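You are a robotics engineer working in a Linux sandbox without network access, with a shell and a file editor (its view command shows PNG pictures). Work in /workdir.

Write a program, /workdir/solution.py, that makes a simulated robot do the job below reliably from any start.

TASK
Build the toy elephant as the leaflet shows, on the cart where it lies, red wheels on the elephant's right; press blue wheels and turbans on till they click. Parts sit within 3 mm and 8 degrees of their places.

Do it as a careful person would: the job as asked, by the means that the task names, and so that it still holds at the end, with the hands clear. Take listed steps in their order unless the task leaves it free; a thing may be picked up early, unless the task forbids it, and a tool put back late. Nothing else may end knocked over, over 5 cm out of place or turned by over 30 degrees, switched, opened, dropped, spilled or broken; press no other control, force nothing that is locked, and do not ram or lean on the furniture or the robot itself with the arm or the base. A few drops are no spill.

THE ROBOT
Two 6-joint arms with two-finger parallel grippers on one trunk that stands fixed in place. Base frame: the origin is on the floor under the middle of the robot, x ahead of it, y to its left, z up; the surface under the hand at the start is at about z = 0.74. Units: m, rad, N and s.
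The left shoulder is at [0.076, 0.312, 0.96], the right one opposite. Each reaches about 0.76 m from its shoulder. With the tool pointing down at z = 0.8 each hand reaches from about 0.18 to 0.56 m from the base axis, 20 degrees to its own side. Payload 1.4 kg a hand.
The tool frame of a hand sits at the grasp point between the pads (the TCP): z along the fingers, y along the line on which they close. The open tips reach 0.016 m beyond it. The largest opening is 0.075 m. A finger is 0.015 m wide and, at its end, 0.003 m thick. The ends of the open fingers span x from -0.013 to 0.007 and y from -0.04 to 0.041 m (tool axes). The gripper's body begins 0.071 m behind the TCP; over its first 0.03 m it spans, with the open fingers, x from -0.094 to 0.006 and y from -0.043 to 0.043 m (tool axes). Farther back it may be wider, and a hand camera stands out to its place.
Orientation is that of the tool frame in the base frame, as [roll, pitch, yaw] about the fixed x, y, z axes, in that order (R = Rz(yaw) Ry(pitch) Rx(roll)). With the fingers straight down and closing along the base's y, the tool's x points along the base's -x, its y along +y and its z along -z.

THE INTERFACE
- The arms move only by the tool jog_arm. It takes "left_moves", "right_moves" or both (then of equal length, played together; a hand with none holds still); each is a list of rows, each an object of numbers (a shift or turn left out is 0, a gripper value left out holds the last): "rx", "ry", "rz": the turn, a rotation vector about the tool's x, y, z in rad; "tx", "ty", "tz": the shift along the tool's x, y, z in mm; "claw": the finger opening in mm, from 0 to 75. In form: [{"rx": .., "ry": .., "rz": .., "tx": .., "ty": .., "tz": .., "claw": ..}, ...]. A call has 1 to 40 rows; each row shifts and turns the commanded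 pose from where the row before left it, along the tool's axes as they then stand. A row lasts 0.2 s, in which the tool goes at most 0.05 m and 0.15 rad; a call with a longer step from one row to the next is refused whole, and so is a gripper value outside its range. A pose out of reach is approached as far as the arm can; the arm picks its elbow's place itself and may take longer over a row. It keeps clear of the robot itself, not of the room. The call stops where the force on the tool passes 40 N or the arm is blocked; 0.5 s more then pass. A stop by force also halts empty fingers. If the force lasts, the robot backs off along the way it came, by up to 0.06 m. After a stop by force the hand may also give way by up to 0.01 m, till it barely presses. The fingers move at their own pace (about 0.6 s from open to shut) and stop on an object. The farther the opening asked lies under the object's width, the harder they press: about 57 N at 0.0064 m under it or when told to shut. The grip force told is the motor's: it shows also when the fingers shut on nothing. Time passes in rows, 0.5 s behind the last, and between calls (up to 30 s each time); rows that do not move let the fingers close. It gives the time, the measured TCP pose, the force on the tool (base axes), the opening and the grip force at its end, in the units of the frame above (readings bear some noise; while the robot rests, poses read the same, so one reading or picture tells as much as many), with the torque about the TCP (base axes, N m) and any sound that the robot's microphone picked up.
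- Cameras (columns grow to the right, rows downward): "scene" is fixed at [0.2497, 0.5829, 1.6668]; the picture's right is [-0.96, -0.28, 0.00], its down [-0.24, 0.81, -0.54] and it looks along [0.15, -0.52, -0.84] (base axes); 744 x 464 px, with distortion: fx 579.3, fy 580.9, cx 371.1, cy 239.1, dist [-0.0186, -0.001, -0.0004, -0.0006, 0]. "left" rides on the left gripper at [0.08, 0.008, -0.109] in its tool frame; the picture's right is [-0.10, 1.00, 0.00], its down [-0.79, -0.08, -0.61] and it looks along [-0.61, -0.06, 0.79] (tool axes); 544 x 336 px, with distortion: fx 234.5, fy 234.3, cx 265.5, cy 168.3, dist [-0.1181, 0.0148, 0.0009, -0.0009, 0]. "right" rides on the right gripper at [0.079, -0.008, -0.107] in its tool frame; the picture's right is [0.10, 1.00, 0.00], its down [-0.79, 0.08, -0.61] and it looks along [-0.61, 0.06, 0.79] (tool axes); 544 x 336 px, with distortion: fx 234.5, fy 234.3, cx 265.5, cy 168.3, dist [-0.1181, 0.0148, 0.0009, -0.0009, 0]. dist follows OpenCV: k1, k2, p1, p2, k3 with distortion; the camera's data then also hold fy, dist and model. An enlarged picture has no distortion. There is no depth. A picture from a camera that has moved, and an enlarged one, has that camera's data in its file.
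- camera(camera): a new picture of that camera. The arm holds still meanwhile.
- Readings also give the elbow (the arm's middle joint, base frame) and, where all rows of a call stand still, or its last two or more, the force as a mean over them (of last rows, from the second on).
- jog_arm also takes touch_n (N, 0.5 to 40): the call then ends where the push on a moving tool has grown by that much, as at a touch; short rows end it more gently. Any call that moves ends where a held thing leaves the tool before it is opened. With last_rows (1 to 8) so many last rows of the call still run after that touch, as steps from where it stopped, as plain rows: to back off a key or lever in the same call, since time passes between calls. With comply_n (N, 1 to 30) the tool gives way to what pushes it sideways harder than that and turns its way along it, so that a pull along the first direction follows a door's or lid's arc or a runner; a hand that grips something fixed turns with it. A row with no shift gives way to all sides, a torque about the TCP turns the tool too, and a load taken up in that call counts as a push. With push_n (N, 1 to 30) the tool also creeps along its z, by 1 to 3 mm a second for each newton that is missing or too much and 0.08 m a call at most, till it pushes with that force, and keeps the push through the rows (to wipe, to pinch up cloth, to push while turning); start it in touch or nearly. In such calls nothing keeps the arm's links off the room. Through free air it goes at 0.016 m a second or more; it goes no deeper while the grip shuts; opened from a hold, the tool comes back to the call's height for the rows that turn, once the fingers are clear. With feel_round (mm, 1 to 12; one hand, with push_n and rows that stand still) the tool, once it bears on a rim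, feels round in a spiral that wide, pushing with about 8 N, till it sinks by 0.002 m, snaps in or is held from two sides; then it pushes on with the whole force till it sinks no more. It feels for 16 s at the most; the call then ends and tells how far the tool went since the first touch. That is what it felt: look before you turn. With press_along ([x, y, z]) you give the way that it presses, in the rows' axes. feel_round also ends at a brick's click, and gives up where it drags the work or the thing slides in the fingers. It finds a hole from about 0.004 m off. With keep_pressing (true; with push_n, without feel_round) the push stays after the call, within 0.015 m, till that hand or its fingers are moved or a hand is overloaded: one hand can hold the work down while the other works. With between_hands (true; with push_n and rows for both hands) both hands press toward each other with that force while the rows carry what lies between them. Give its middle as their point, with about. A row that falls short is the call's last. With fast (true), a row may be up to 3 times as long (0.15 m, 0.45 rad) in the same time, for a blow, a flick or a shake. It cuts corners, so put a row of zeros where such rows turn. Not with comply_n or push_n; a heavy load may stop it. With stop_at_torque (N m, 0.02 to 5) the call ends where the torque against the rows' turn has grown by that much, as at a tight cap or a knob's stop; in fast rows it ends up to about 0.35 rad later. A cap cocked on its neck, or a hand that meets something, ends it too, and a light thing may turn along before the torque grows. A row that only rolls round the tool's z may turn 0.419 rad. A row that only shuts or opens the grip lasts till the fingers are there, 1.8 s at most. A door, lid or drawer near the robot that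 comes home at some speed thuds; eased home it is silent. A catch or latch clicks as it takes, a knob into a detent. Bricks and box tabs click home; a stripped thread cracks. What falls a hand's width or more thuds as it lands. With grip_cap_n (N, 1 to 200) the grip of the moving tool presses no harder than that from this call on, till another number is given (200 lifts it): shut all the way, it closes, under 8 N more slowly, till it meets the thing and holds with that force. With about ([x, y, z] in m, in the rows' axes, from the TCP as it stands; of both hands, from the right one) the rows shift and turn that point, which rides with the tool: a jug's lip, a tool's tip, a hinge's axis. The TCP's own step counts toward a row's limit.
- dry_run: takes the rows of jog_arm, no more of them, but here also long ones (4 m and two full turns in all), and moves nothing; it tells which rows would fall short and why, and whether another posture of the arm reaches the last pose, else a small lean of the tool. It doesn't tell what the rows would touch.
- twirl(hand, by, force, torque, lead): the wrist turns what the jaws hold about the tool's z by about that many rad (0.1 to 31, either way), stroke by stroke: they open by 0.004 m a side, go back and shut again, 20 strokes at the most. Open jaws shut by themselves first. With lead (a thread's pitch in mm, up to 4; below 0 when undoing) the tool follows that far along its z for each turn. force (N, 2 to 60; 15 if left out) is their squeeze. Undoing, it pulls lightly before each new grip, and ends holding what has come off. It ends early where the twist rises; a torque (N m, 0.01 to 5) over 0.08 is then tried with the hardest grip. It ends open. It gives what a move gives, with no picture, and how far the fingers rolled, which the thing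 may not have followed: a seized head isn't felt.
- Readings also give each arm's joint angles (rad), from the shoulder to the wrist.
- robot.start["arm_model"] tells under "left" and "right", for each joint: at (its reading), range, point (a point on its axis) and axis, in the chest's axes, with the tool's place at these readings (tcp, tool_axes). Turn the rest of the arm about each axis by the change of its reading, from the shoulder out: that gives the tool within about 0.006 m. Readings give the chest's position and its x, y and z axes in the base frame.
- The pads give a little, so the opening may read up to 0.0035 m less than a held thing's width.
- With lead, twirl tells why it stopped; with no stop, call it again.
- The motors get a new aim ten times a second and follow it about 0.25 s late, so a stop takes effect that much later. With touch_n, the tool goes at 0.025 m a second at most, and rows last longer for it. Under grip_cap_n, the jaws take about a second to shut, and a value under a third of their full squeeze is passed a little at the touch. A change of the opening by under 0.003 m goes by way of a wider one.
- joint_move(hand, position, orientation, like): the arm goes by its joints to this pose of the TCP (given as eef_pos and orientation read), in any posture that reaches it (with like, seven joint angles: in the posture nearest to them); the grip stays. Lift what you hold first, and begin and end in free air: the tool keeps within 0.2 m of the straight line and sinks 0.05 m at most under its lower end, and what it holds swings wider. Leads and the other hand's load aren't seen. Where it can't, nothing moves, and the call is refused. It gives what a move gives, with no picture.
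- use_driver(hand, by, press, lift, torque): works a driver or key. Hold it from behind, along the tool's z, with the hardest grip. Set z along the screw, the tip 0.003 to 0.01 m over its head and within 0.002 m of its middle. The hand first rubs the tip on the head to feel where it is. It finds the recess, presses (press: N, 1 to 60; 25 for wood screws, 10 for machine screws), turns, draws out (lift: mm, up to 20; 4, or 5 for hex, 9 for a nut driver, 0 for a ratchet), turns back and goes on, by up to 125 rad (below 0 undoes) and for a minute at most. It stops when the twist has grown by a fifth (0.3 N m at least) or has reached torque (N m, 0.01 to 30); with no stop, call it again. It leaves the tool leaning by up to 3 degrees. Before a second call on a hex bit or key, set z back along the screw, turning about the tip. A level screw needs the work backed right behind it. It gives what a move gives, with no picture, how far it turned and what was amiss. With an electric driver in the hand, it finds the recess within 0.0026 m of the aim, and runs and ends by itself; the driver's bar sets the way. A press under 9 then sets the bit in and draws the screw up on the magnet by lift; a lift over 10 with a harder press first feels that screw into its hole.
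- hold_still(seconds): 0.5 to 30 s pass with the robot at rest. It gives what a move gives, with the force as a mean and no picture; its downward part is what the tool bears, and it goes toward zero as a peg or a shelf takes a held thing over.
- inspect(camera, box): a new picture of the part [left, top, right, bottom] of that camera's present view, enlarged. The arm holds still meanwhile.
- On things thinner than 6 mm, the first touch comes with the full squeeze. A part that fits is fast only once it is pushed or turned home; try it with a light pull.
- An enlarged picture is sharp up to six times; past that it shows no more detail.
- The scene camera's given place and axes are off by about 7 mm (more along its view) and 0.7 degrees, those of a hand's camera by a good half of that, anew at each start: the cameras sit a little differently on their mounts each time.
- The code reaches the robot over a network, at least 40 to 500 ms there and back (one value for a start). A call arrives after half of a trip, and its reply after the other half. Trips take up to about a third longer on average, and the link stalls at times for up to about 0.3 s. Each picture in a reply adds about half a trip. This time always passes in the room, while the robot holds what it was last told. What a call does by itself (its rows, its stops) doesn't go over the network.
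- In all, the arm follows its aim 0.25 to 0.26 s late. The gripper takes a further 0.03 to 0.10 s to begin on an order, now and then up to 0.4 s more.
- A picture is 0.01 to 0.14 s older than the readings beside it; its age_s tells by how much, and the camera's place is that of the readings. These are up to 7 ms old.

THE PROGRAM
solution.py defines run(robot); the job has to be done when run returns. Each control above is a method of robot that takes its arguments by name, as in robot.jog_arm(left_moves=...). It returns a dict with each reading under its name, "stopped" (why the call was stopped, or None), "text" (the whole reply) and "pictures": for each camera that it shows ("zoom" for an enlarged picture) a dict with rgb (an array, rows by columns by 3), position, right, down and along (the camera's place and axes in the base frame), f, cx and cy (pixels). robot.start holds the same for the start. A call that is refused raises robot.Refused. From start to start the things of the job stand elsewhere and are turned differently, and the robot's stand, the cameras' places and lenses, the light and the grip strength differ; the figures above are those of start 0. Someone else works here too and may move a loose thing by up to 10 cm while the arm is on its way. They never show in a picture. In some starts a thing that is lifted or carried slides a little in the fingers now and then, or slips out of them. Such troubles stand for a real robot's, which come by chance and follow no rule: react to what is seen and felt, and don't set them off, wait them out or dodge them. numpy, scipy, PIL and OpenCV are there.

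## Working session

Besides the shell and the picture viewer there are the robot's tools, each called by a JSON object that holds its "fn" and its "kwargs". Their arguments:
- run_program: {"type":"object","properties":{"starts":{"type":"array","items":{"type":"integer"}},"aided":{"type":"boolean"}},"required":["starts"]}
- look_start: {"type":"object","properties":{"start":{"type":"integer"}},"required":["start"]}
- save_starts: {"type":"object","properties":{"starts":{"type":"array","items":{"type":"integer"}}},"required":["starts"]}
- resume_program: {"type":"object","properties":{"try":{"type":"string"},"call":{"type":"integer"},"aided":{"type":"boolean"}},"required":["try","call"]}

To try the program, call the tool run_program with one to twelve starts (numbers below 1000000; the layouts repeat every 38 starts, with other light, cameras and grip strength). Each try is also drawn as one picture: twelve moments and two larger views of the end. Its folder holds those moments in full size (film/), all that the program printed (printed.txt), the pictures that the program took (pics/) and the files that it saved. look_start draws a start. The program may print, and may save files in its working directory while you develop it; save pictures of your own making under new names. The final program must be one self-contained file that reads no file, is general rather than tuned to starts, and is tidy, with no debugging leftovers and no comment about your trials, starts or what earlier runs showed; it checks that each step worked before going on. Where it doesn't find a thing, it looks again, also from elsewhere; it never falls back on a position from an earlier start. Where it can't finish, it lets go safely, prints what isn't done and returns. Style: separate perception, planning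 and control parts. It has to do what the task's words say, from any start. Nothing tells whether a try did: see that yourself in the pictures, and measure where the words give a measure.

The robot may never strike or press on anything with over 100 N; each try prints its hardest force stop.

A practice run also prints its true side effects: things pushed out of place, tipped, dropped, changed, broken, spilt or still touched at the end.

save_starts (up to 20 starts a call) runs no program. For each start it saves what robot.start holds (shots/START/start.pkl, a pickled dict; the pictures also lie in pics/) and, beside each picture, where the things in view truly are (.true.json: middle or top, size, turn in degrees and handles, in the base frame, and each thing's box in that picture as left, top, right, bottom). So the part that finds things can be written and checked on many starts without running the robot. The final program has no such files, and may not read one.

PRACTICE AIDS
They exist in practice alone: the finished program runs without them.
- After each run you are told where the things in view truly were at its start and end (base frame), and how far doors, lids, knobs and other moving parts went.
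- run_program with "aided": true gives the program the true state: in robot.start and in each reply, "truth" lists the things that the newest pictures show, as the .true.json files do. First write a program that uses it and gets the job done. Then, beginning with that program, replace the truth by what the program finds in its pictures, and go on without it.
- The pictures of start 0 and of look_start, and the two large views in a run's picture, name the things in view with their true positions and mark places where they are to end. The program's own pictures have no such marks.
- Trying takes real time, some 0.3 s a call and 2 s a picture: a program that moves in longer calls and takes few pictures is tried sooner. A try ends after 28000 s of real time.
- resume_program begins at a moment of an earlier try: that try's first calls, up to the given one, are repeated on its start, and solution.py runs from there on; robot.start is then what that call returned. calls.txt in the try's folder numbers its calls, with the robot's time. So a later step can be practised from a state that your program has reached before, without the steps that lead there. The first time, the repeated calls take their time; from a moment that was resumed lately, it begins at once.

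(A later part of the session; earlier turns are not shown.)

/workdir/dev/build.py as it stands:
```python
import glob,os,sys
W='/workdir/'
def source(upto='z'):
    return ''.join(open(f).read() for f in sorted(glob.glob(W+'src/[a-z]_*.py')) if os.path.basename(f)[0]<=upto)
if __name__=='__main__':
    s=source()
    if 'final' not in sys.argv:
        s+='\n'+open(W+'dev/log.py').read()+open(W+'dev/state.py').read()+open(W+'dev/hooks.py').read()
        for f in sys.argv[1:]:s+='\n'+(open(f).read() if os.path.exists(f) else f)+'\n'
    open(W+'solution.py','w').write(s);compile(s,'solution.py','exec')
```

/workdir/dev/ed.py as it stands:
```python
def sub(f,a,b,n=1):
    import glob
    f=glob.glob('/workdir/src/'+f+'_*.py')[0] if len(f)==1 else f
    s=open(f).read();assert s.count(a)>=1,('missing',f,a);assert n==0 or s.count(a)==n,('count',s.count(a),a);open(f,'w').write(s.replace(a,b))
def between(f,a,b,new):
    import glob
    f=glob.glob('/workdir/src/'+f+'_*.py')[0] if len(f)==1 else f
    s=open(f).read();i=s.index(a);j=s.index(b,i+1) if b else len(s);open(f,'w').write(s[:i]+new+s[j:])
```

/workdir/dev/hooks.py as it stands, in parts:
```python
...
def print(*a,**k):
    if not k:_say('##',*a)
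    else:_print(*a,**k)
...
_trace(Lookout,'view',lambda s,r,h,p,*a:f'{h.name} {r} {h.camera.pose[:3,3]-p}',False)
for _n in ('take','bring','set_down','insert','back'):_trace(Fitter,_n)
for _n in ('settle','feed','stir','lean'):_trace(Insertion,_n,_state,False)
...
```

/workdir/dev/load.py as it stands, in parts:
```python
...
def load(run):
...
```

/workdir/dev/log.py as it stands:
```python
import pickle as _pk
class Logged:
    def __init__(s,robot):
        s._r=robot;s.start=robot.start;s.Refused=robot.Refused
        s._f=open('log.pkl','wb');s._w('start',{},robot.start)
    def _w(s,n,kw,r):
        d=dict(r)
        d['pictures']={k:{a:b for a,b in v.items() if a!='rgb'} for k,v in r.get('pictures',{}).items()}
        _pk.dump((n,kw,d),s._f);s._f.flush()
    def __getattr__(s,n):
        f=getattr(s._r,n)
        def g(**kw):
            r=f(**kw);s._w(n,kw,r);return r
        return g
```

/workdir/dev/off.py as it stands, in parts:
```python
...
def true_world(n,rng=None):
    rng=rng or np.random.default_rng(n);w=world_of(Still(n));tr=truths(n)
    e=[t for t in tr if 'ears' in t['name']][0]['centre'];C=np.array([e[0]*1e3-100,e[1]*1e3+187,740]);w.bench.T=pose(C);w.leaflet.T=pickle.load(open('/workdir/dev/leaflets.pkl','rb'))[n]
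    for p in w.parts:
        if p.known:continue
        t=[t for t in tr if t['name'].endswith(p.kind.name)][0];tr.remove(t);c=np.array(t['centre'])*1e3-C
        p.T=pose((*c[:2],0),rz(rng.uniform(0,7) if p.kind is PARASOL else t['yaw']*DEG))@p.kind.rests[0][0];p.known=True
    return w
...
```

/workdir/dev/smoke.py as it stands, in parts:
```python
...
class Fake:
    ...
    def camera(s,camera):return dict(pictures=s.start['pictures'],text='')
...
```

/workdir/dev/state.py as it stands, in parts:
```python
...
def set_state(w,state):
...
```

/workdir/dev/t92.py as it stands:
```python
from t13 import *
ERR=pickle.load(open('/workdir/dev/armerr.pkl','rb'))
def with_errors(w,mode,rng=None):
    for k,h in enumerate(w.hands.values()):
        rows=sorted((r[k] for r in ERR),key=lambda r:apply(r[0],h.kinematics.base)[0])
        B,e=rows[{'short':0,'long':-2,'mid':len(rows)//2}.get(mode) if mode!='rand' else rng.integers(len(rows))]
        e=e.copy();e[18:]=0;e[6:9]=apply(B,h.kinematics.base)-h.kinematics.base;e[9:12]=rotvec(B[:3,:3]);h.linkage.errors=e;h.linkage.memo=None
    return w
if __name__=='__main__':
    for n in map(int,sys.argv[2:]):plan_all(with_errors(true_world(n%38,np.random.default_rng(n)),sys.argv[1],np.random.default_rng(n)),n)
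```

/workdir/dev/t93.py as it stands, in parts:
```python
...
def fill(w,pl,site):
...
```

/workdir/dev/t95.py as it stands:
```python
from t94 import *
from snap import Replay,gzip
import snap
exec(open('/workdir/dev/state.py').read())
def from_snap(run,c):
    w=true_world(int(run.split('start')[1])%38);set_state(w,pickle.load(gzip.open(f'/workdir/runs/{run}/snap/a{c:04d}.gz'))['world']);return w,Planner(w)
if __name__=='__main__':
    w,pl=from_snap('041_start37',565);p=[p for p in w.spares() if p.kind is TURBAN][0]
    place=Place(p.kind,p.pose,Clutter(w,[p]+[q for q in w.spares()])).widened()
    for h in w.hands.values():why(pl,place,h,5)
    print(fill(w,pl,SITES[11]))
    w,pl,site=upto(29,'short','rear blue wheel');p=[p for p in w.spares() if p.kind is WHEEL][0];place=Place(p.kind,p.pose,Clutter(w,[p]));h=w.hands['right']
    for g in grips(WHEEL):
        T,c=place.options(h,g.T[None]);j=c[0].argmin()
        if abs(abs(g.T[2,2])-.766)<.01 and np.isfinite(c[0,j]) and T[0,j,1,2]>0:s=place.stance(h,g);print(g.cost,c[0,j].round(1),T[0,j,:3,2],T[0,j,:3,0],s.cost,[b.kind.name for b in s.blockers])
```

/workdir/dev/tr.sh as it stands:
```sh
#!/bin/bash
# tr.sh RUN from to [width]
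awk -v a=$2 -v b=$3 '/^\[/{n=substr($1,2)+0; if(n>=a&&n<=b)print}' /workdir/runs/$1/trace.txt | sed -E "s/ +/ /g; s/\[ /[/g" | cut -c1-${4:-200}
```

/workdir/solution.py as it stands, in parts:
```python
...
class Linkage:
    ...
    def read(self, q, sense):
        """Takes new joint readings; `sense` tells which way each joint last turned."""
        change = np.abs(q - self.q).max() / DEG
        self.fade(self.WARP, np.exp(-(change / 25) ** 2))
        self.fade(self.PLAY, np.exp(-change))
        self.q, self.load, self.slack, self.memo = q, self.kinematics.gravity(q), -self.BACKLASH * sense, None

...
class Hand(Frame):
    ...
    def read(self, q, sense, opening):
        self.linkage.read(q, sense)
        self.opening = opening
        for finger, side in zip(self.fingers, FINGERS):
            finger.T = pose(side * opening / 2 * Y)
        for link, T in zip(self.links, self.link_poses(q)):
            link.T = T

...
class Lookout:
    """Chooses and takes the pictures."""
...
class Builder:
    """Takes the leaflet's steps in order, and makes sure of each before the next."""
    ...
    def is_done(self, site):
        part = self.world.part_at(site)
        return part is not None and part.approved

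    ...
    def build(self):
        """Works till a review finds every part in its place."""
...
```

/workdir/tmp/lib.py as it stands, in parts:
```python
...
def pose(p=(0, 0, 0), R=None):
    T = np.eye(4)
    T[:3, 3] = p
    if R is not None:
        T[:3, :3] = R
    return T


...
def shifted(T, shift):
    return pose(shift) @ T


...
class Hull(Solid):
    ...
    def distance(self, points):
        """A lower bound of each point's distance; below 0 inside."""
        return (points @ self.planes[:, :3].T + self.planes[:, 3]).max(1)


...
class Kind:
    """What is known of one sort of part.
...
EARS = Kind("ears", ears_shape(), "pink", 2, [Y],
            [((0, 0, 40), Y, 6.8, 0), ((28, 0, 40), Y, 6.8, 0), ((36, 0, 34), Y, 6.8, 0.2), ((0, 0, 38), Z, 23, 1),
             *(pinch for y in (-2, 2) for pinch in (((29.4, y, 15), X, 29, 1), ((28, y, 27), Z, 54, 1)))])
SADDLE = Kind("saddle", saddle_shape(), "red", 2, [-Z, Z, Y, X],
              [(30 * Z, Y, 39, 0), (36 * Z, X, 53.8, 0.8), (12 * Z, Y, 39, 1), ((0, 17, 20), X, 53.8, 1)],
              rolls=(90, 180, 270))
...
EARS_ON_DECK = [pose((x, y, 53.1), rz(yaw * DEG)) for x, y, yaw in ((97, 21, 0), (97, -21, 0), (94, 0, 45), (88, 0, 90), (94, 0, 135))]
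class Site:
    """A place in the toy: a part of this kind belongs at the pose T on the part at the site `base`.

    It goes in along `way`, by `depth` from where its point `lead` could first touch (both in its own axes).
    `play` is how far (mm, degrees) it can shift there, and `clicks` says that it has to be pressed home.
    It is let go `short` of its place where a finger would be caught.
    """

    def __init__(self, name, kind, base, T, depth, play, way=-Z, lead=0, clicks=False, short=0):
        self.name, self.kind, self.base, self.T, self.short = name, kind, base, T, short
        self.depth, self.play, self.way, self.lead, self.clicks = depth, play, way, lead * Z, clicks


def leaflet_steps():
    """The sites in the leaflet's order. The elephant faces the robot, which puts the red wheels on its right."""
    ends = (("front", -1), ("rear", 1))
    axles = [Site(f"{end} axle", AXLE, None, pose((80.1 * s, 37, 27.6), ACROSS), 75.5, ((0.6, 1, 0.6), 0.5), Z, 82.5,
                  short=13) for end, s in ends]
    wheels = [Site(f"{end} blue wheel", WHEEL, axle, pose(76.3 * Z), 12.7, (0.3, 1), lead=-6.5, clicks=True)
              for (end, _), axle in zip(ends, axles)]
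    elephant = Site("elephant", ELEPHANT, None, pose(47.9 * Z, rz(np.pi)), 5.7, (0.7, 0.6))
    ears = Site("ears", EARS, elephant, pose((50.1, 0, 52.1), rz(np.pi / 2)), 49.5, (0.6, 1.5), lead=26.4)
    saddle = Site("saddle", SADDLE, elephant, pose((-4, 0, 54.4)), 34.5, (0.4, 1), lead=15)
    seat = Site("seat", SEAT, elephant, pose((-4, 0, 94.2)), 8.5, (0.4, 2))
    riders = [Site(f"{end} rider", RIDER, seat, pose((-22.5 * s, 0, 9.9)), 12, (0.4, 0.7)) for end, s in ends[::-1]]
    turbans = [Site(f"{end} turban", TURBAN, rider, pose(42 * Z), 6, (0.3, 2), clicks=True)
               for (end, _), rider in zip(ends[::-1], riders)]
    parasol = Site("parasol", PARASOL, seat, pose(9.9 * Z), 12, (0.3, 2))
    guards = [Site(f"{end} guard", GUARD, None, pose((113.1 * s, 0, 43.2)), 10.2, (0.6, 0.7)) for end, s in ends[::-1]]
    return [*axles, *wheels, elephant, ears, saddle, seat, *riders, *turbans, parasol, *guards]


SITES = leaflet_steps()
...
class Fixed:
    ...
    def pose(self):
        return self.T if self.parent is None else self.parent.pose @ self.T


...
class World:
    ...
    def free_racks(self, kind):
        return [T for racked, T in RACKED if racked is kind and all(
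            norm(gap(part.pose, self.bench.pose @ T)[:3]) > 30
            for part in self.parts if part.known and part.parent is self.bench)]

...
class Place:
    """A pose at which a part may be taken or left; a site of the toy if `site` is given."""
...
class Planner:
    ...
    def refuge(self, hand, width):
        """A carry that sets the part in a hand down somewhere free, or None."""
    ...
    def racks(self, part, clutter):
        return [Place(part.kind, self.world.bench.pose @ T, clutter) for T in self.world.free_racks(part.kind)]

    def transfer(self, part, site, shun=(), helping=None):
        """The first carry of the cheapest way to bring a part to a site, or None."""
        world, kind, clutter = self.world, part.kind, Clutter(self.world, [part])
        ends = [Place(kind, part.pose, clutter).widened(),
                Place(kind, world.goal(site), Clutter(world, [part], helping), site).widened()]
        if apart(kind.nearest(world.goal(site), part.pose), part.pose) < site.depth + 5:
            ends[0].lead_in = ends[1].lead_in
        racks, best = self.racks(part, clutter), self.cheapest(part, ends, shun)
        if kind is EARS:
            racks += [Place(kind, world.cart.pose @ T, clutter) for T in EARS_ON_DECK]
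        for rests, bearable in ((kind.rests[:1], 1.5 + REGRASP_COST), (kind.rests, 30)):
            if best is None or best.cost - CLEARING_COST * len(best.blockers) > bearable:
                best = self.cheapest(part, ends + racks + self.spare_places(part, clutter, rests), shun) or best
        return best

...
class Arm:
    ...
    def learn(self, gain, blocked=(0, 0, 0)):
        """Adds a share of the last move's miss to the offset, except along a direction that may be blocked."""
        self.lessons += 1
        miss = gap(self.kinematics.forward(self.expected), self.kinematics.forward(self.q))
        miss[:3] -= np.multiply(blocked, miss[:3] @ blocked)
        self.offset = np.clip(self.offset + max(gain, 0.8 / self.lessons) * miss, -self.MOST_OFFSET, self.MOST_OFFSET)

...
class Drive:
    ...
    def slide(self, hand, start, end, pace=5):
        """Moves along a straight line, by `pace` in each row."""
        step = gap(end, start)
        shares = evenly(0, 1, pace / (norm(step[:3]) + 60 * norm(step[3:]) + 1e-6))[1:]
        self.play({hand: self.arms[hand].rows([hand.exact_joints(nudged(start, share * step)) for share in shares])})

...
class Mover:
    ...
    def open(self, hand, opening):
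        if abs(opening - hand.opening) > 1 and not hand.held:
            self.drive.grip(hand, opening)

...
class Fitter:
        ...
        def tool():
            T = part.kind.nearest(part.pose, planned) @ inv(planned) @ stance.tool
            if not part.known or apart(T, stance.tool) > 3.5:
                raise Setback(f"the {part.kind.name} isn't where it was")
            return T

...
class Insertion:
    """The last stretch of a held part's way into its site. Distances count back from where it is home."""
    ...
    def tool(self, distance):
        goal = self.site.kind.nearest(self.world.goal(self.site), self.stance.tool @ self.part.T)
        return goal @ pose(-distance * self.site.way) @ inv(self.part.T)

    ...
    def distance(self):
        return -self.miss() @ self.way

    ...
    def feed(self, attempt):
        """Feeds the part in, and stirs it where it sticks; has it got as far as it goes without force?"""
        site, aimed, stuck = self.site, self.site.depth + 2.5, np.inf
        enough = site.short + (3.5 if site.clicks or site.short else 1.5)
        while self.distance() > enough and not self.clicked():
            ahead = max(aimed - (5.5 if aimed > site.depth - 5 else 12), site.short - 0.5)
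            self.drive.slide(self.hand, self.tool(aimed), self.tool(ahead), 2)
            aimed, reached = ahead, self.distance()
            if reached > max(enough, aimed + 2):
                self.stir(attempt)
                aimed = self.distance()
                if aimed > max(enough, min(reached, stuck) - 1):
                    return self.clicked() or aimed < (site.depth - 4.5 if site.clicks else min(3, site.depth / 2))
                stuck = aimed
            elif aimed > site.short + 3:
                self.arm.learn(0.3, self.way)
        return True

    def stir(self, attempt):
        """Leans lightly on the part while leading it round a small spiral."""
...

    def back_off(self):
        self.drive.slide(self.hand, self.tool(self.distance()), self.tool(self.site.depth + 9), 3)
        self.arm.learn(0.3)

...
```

View /workdir/tmp/v.png

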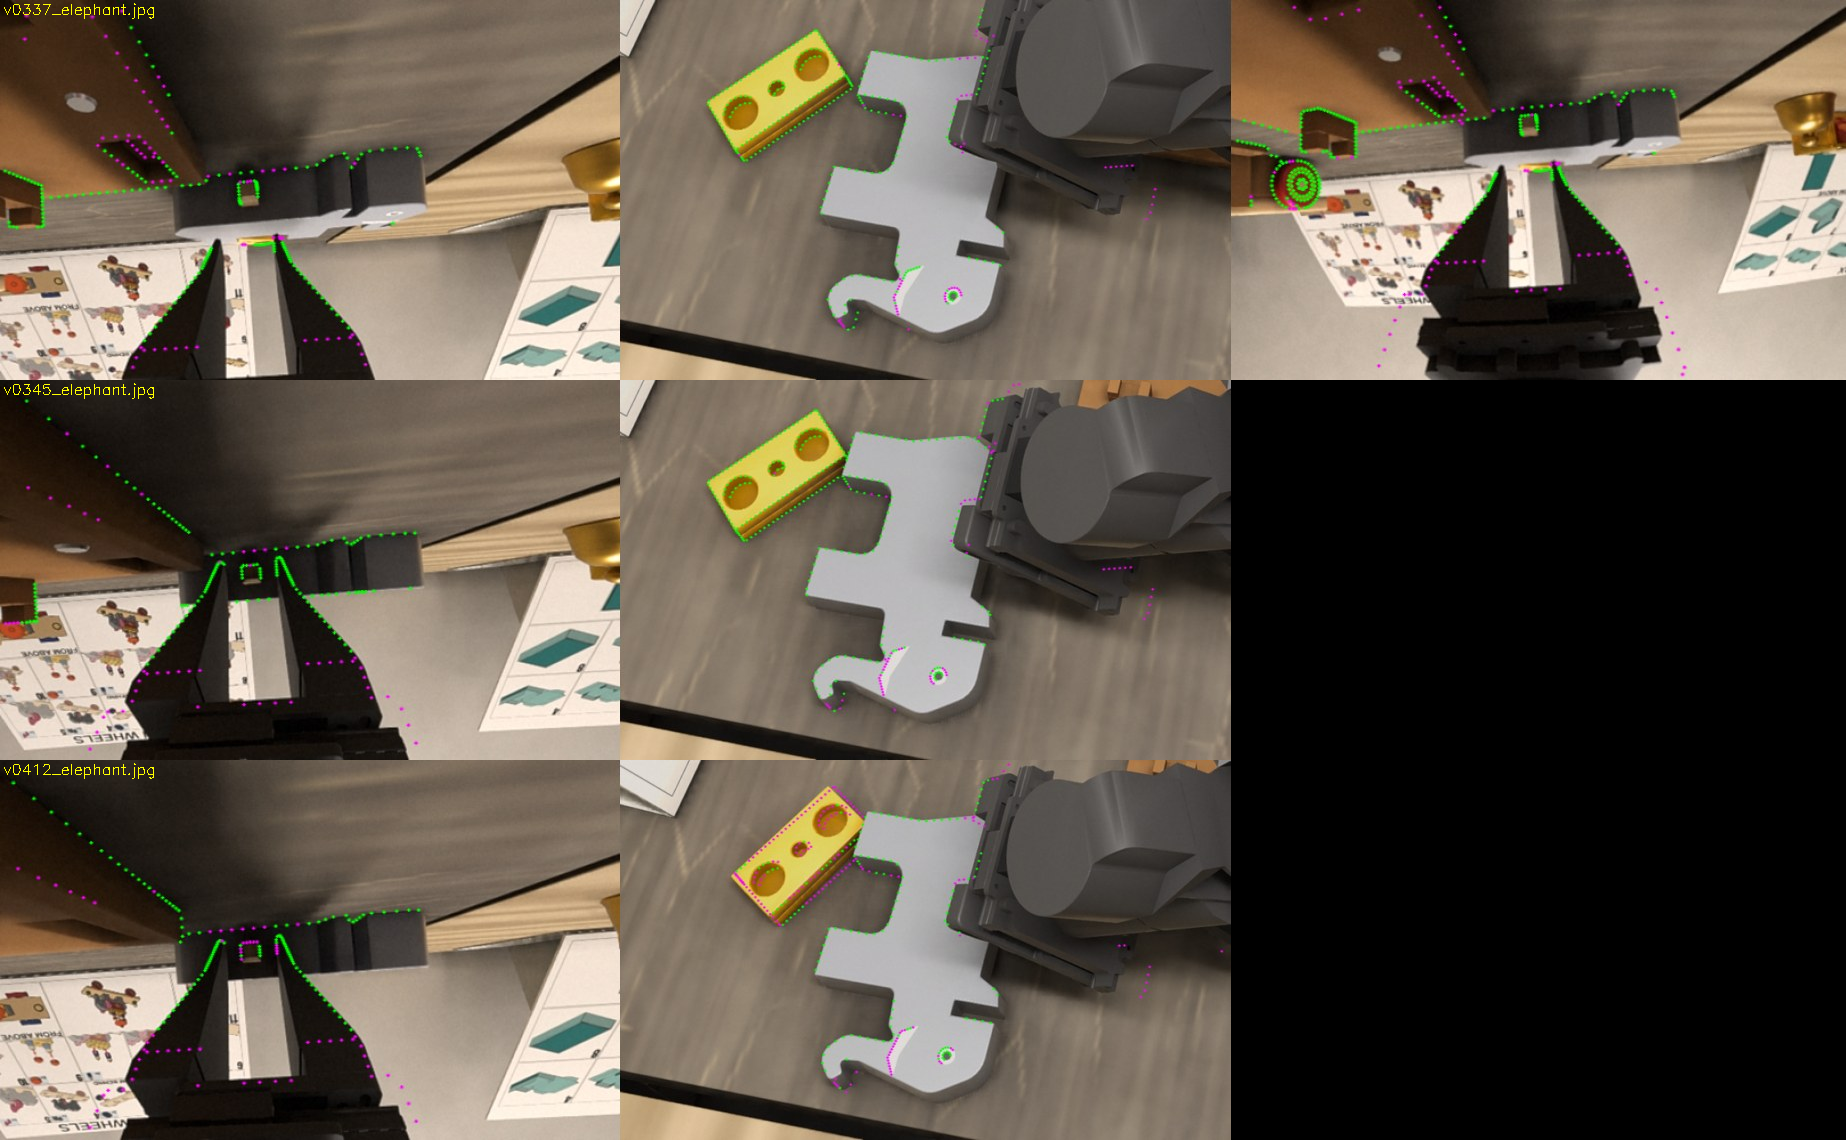

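```bash
cd /workdir; cat > tmp/e.py <<'E'
from ed import *
sub('j','''                self.stir(attempt)
                aimed = self.distance()''','''                if site.ledge and abs(reached - site.ledge) < 3:
                    self.dab()
                else:
                    self.stir(attempt)
                aimed = self.distance()''')
sub('j','"""Feeds the part in, and stirs it where it sticks; has it got as far as it goes without force?"""','"""Feeds the part in, and coaxes it where it sticks; has it got as far as it goes without force?"""')
sub('j','''    def back_off(self):''','''    def dab(self):
        """Lifts the part off a ledge and lowers it anew, a little to either side, till it passes."""
        stuck, across = self.distance(), self.part.pose[:3, 1]
        for aside in 0.3 * np.array([0, 1, -1, 0, 2, -2, 0, 3, -3, 5, -5]):
            above, below = (shifted(self.tool(distance), aside * across) for distance in (stuck + 4, stuck - 5.5))
            self.drive.slide(self.hand, self.tool(stuck), above, 2)
            self.arm.learn(0.3)
            self.drive.slide(self.hand, above, below, 2)
            if self.distance() < stuck - 3:
                return

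    def back_off(self):''')
sub('c','''    It is let go `short` of its place where a finger would be caught.
''','''    It is let go `short` of its place where a finger would be caught, and may land on a sharp `ledge` so far from it.
''')
sub('c','''clicks=False, short=0):
        self.name, self.kind, self.base, self.T, self.short = name, kind, base, T, short''','''clicks=False, short=0, ledge=0):
        self.name, self.kind, self.base, self.T, self.short, self.ledge = name, kind, base, T, short, ledge''')
sub('c','49.5, (0.6, 1.5), lead=26.4)','49.5, (0.6, 1.5), lead=26.4, ledge=24)')
between('c','            [((0, 0, 40), Y, 6.8, 0),','SADDLE = Kind(','''            [((0, 0, 40), Y, 6.8, 0), ((28, 0, 40), Y, 6.8, 0), ((36, 0, 34), Y, 6.8, 0.2), ((0, 0, 38), Z, 23, 1),
             *(pinch for y in (-2, 2)
               for pinch in (((0, y, 38), Z, 23, 1.2), ((28, y, 27), Z, 54, 1), ((29, y, 17), X, 26, 4)))])
''')
sub('g','''        return [Place(part.kind, self.world.bench.pose @ T, clutter) for T in self.world.free_racks(part.kind)]
''','''        """The free racks for a part. The ears also stand well on the cart's deck."""
        poses = [self.world.bench.pose @ T for T in self.world.free_racks(part.kind)]
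        poses += [self.world.cart.pose @ T for T in EARS_ON_DECK if part.kind is EARS]
        return [Place(part.kind, T, clutter) for T in poses]
''')
sub('g','''        if kind is EARS:
            racks += [Place(kind, world.cart.pose @ T, clutter) for T in EARS_ON_DECK]
''','')
E
PYTHONPATH=dev python tmp/e.py; python dev/build.py
sed -i "s/^for _n in ('take','bring','set_down','insert','back'):_trace(Fitter,_n)/for _n in ('take','bring','set_down','insert','back','shove'):_trace(Fitter,_n)\n_trace(Insertion,'dab',lambda i,r:_state(i,r,0))/" dev/hooks.py; python dev/build.py
cd dev; cat > t102.py <<'E'
from t95 import *
w=true_world(31);set_state(w,pickle.load(gzip.open('/workdir/runs/043_start31/snap/s0441.gz'))['world']);pl=Planner(w)
t=pl.refuge(w.hands['right'],6.8);print(t and (t.cost,t.place.T[:3,3]))
w,pl=from_snap('043_start31',497);t0=time.time();print(fill(w,pl,SITES[5]),time.time()-t0)
E
(timeout 250 python t102.py > ../tmp/o1.txt 2>&1 &); timeout 250 python t93.py 32:short:ears 32:mid:ears 31:short:ears 3:mid:ears; sleep 20; cat ../tmp/o1.txt; grep -c . ../runs/043_start37/trace.txt; ../dev/tr.sh 043_start37 545 610 150 | grep -v follow
```

```text
32:short:ears 30s ear:r20.6w23(81s,10)e93,100[-183,-288,3] ear:r6.9w54(-0,-90)e102,96
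32:mid:ears 26s ear:r24.2w23(-78s,-10)e101,110[-129,-288,3] ear:r7.6w54(0,-90)e106,102
31:short:ears 7s par:r0.4w8(29,29)e74,107[-102,-78,68] ear:r7.5w7(61s,60)e51,82
3:mid:ears 1s ear:r0.6w7(20,20)e63,73
(np.float64(1.9633876131204175), array([626.28,  25.59, 793.03]))
['ear:r17.8w23(50s,50)e48,130[-143,-232,3]', 'ear:r7.0w54(-0,-90)e128,99'] 13.063961267471313
443
[545] next_carry front turban None .
[545] next_carry -> <turban 1.2 to front turban>
[545] take turban <left c0.4 z[-0.09, 0.02, -1.0] x[-1. 0.2 0.1] at[375.6 42.1 760.6] o39>
[546] route -> left [0. 0. 0.] [-24. -0. -0.]
[551] ## Setback at the front turban: the turban isn't where it was
[554] route -> left [12.7 -12.7 0. ] [-0. -0. -0.]
[558] inspect -> elephant 0.17 [-0.4 0.2 0.3] [0.1 0. -0.1]
[559] inspect -> ears 0.18 [-0.5 0.2 -0. ] [0.2 -0.1 -0. ]
[560] inspect -> saddle 0.16 [0.5 0.1 0.3] [0.2 -0.3 -0. ]
[561] inspect -> seat 0.18 [0.2 0.1 0.5] [-0.4 -0.5 -0.8]
[562] inspect -> rear rider 0.17 [0.2 -0.2 0.4] [0.1 0.1 -0. ]
[563] inspect -> front rider 0.14 [-0.4 0.2 -0.2] [0.2 0.2 -0. ]
[563] ADVANCE front turban t=974 real=1512 cpu=163
[566] find -> turban True scene [322.8 38.9 748.7] up1.00
[569] view -> left True [-75.4 131.6 151.2]
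[572] next_carry front turban None .
[572] next_carry -> <turban 1.2 to front turban>
[572] take turban <left c0.3 z[-0.07, 0.06, -1.0] x[-0.8 0.6 0.1] at[323.7 38.2 760.8] o39>
[588] bring <turban 1.2 to front turban>
[591] insert <left c0.1 z[0.0, -0.09, -1.0] x[-0. -1. 0.1] at[450.3 134.2 955.4] o39> front turban
[592] view -> right True [-264. -1.9 87.4]
[594] settle -> None 15.0 d=16.7 lat[-1.1 0.5 -0. ] F[1.9 -0.9 0.2]
[595] settle -> None 10.0 d=10.2 lat[0.6 -0.7 0. ] F[-1. 0.9 -0.3]
[598] settle -> None 8.5 d=7.2 lat[-0.2 -0.4 0. ] F[-3.2 1.4 -1. ]
[599] feed -> True 0.0 d=2.9 lat[1.4 0.4 -0. ] F[1. -0.4 0.9]
[600] !! heard: snap
[600] lean -> None 4.0 d=-0.9 lat[-1.2 2.3 -0. ] F[0.4 -0.2 2.4]
[603] settle -> None 0.3 d=0.4 lat[0.2 0.8 -0. ] F[-4.8 2.8 -2. ]
[608] inspect -> front rider 0.22 [0.3 0.5 -0.1] [-0.1 0.3 -0. ]
[608] ADVANCE parasol t=1057 real=1629 cpu=175
[609] next_carry parasol None .
[609] next_carry -> <parasol 2.9 to parasol>
[609] take parasol <right c0.4 z[-0.17, 0.61, -0.78] x[-0.2 0.7 0.6] at[417.6 -163.9 769. ] o74>
```

```bash
cd /workdir; cat > tmp/e.py <<'E'
from ed import *
sub('c','(((0, y, 38), Z, 23, 1.2), ((28, y, 27), Z, 54, 1), ((29, y, 17), X, 26, 4))','(((28, y, 27), Z, 54, 1), ((0, y, 38), Z, 23, 9), ((29, y, 17), X, 26, 11))')
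E
PYTHONPATH=dev python tmp/e.py; python dev/build.py; cat dev/build.py; head -60 dev/stage2.py; sed -n 560,567p runs/041_start37/calls.txt; ls runs/041_start37/snap | grep a05; cd dev;(timeout 250 python t102.py > ../tmp/o1.txt 2>&1 &); timeout 250 python t93.py 32:short:ears 32:mid:ears 32:long:ears; cat ../tmp/o1.txt
```

```text
import glob,os,sys
W='/workdir/'
def source(upto='z'):
    return ''.join(open(f).read() for f in sorted(glob.glob(W+'src/[a-z]_*.py')) if os.path.basename(f)[0]<=upto)
if __name__=='__main__':
    s=source()
    if 'final' not in sys.argv:
        s+='\n'+open(W+'dev/log.py').read()+open(W+'dev/state.py').read()+open(W+'dev/hooks.py').read()
        for f in sys.argv[1:]:s+='\n'+(open(f).read() if os.path.exists(f) else f)+'\n'
    open(W+'solution.py','w').write(s);compile(s,'solution.py','exec')
# practice only: lays some parts down tilted on a free bit of table, so that they lie over, and forgets them
_carry=Builder.carry
def _carry2(b,site,backing):
    w,f=b.world,b.fitter
    if not hasattr(b,'rng'):
        b.rng=np.random.default_rng(int(1e4*b.drive.robot.start['left_eef_pos'][0]));b.todo=[SITES[i] for i in [5,10,*b.rng.choice([1,3,4,6,7,9,14],3,replace=False)]]
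    if site not in b.todo:return _carry(b,site,backing)
    t=b.planner.next_carry(site,backing)
    if t is None or t.part.kind is not site.kind:return _carry(b,site,backing)
    b.todo.remove(site);f.take(t.part,t.take);h,p=t.take.hand,t.part;cl=Clutter(w,[p]);a,g=p.centre,w.goal(site)[:3,3]
    tree=cKDTree(cl.points[:,:2])
    for i in range(6000):
        s=a+b.rng.uniform(0,1)*(g-a)+b.rng.normal(0,50+i/60,3)
        if s[0]<290 or tree.query(s[:2])[0]<p.kind.radius+12:continue
        want=(125 if p.kind is TURBAN else 50 if p.kind is EARS else 80)*(1-i/9000)
        s[2]=TABLE+75+p.kind.radius;T=shifted(turn(b.rng.uniform(-2,2)*Z,p.centre)@turn(want*DEG*(rz(b.rng.uniform(0,7))@X),p.centre)@h.pose,s-p.centre)
        low=apply(T@p.T,p.points)[:,2].min()-w.bench.pose[2,3]
        if max(strain(h,T),strain(h,shifted(T,-(low-25)*Z)))<6 and cl.gap(h.body(T,h.opening,laden=True),12)>=12 and cl.gap(h.body(shifted(T,-(low-(45 if p.kind is TURBAN else 20))*Z),h.opening,laden=True),5)>=5:break
    else:
        f.put_back(h);return
    b.mover.make_room(h,[T]);b.mover.travel(h,T);f.abandon(h);w.lose(p);f.taken=None;b.setbacks[site]-=1
    raise Setback(f'STAGED {want:.0f}')
Builder.carry=_carry2
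MOST_SETBACKS=3
560 992.1 s jog_arm
561 993.2 s jog_arm
562 994.5 s jog_arm
563 996.6 s jog_arm
564 996.8 s inspect
565 997.1 s inspect
566 998.4 s camera
567 1017.0 s jog_arm
a0519.gz
a0565.gz
a0576.gz
a0584.gz
a0598.gz
32:short:ears 43s gua:r0.7w18(35,35)e62,94[-156,-78,0] ear:r23.9w23(-78s,-90)e94,43[94,0,53] ear:l3.3w7(70,70)e71,71
32:mid:ears 30s gua:r0.5w18(30,30)e61,99[-156,-78,0] ear:r22.1w23(-78s,-90)e100,57[94,0,53] ear:l2.9w7(60,60)e67,70
32:long:ears 2s ear:r10.0w7(62s,60)e45,77
(np.float64(1.9633876131204175), array([626.28,  25.59, 793.03]))
['ear:r18.3w54(50s,50)e60,114[-123,-274,3]', 'ear:r7.1w54(0,-90)e113,98'] 6.366199731826782
```

```bash
cd /workdir; cat > dev/resume.py <<'E'
# python dev/resume.py RUN CALL LASTSITE -> solution.py that goes on from the snapshot taken at an ADVANCE
import sys,base64,os
run,c,last=sys.argv[1],int(sys.argv[2]),int(sys.argv[3])
d=base64.b64encode(open(f'/workdir/runs/{run}/snap/a{c:04d}.gz','rb').read()).decode()
open('/workdir/tmp/addon.py','w').write(f'''
import gzip as _gz,base64 as _b64
_binit=Builder.__init__
def _binit2(b,robot):
    s=dict(robot.hold_still(seconds=0.5));s['pictures']={{n:robot.camera(camera=n)['pictures'][n] for n in('scene','left','right')}};robot.start=s
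    _binit(b,robot);S=_pk.loads(_gz.decompress(_b64.b64decode("{d}")));set_state(b.world,S['world'])
    for h,a in b.drive.arms.items():vars(a).update(S['arms'][h.name]);a.lessons=50
Builder.__init__=_binit2
Lookout.survey=lambda s:None
Builder.undone=lambda b:[s for s in SITES[:{last}+1] if not b.is_done(s)]
''')
os.system('cd /workdir;python dev/build.py tmp/addon.py')
E
python dev/resume.py 041_start37 565 11; ls -la solution.py
```

```text
-rw-r--r-- 1 agent agent 540191 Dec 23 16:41 solution.py
```

{"fn": "resume_program", "kwargs": {"try": "041_start37", "call": 565}}

```text
start 37: the program ran to its end; ended at 1148 s after 63 calls; force stops 0; side effects: none; picture: runs/044_start37/film.png
truly, at the start (base frame, m): red wheel with axle middle [0.318, 0.33, 0.768], turned -69.0 degrees; red wheel with axle middle [0.398, 0.33, 0.768], turned -69.0 degrees; wooden elephant middle [0.484, 0.293, 0.791], turned -111.0 degrees; elephant ears middle [0.533, -0.057, 0.77], turned -90.0 degrees; red saddle middle [0.482, 0.435, 0.76], turned 81.0 degrees; yellow seat middle [0.241, 0.249, 0.751], turned 39.0 degrees; toy parasol middle [0.418, -0.146, 0.776], turned 2.0 degrees; blue rider middle [0.37, -0.104, 0.764], turned -113.0 degrees; green guard middle [0.604, -0.093, 0.762], turned -155.0 degrees; blue rider middle [0.249, -0.023, 0.764], turned -103.0 degrees; green guard middle [0.262, 0.109, 0.762], turned -37.0 degrees; blue wheel middle [0.318, -0.02, 0.768], turned -180.0 degrees; blue wheel middle [0.398, -0.02, 0.768], turned -180.0 degrees; orange turban middle [0.314, 0.207, 0.748], turned -178.0 degrees; orange turban middle [0.382, 0.041, 0.748], turned 21.0 degrees; pine toy cart middle [0.433, 0.13, 0.776], turned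 -180.0 degrees
truly, at the end (base frame, m): red wheel with axle middle [0.513, 0.129, 0.767], turned 0.0 degrees; red wheel with axle middle [0.353, 0.128, 0.767], turned -180.0 degrees; wooden elephant middle [0.411, 0.13, 0.839], turned -180.0 degrees; elephant ears middle [0.383, 0.13, 0.866], turned -90.0 degrees; red saddle middle [0.437, 0.13, 0.862], turned 0.0 degrees; yellow seat middle [0.437, 0.13, 0.893], turned 2.0 degrees; toy parasol middle [0.418, -0.146, 0.776], turned 2.0 degrees; blue rider middle [0.46, 0.131, 0.916], turned 116.0 degrees; green guard middle [0.604, -0.093, 0.762], turned -155.0 degrees; blue rider middle [0.415, 0.129, 0.916], turned -163.0 degrees; green guard middle [0.262, 0.109, 0.762], turned -37.0 degrees; blue wheel middle [0.353, 0.09, 0.767], turned -180.0 degrees; blue wheel middle [0.513, 0.091, 0.767], turned 0.0 degrees; orange turban middle [0.46, 0.131, 0.942], turned -160.0 degrees; orange turban middle [0.415, 0.129, 0.942], turned -8.0 degrees; gilt spire middle [0.273, -0.43, 0.76], turned -90.0 degrees
[63] ## The elephant is built.
```

```bash
cd /workdir; dev/tr.sh 044_start37 0 50 170 | head -30; python dev/build.py; (timeout 280 python dev/smoke.py 31 > tmp/s1.txt 2>&1 &) ; timeout 280 python dev/smoke.py 5 0.004 2>&1 | tail -4; sleep 10; tail -3 tmp/s1.txt; python dev/build.py; ls -la solution.py
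```

```text
[4] ADVANCE front turban t=998 real=756 cpu=1
[5] next_carry front turban None .
[5] next_carry -> None
[5] shove turban <left c2.1 z[0.23, -0.08, -0.97] x[0. 1. -0.1] at[282.6 121.1 762.2] o7>
[5] route -> left [0. 0. 0.] [15. -5.5 -64. ]
[12] follow -> turban True l0.92x160 err sd[0.22, 0.27, 0.24]
[12] ADVANCE front turban t=1051 real=877 cpu=88
[13] next_carry front turban None .
[13] next_carry -> <turban 1.1 to front turban>
[13] take turban <left c0.3 z[-0.01, -0.08, -1.0] x[-0.1 -1. 0.1] at[284.8 191.6 760.9] o39>
[13] route -> left [-21.2 0. 21.2] [-0. -0. -0.]
[20] follow -> turban True l0.90x141 r0.82x50 l0.92x33 / l0.91x141 r0.84x50 l0.91x33 / l0.91x143 r0.86x59 l0.92x35 err sd[0.14, 0.17, 0.18]
[24] follow -> turban True l0.83x158 r0.86x58 / l0.85x157 r0.87x57 err sd[0.15, 0.2, 0.16]
[29] follow -> turban True l0.90x118 / l0.90x117 err sd[0.24, 0.3, 0.45] inhand[-1. 0. 20.2][0.073, 0.001, -0.997] w19.9
[29] bring <turban 1.1 to front turban>
[32] follow -> turban True l0.86x124 r0.81x160 / l0.85x122 r0.80x160 err sd[0.14, 0.19, 0.19] inhand[-1.2 -0. 20.4][0.08, 0.005, -0.997] w19.9
[32] insert <left c0.1 z[-0.01, -0.07, -1.0] x[-0.1 -1. 0.1] at[451. 131.6 954.8] o39> front turban
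[33] view -> right True [-266.5 1. 90.8]
[35] follow -> turban True l0.87x121 r0.81x121 / l0.86x125 r0.80x120 err sd[0.14, 0.15, 0.17] inhand[-1.4 -0. 20.4][0.096, -0.004, -0.995] w19.9
[36] settle -> None 15.0 d=13.2 lat[-0.1 0.2 0. ] F[2.8 -1.1 1.5]
[39] settle -> None 10.0 d=9.5 lat[-0.9 -0.5 0. ] F[-0.5 -1.1 -0.6]
[41] follow -> turban True l0.85x115 r0.84x115 / l0.84x117 r0.83x118 err sd[0.14, 0.14, 0.17] inhand[-1.4 0.1 20.4][0.096, -0.012, -0.995] w19.9
[43] settle -> None 8.5 d=9.3 lat[-0.3 0.3 0. ] F[-4.8 1. -1.9]
[45] stir -> None 0.0 d=1.8 lat[-0.3 1.5 0. ] F[-1.9 0. -0.8]
[45] feed -> True 0.0 d=1.8 lat[-0.3 1.5 0. ] F[-1.9 0. -0.8]
[46] !! heard: snap
[46] lean -> None 4.0 d=-0.9 lat[-1. 1.3 0. ] F[1.8 -0.1 2.9]
[48] settle -> None 0.4 d=0.7 lat[-0.1 0.4 0. ] F[-6.1 3. -3.2]
[167] ## Setback at the rear axle: fake stop
[222] ## Setback at the rear axle: fake stop
[1050] ## The elephant is built.
162s
[865] ## The elephant is built.
108s
-rw-r--r-- 1 agent agent 166758 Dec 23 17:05 solution.py
```

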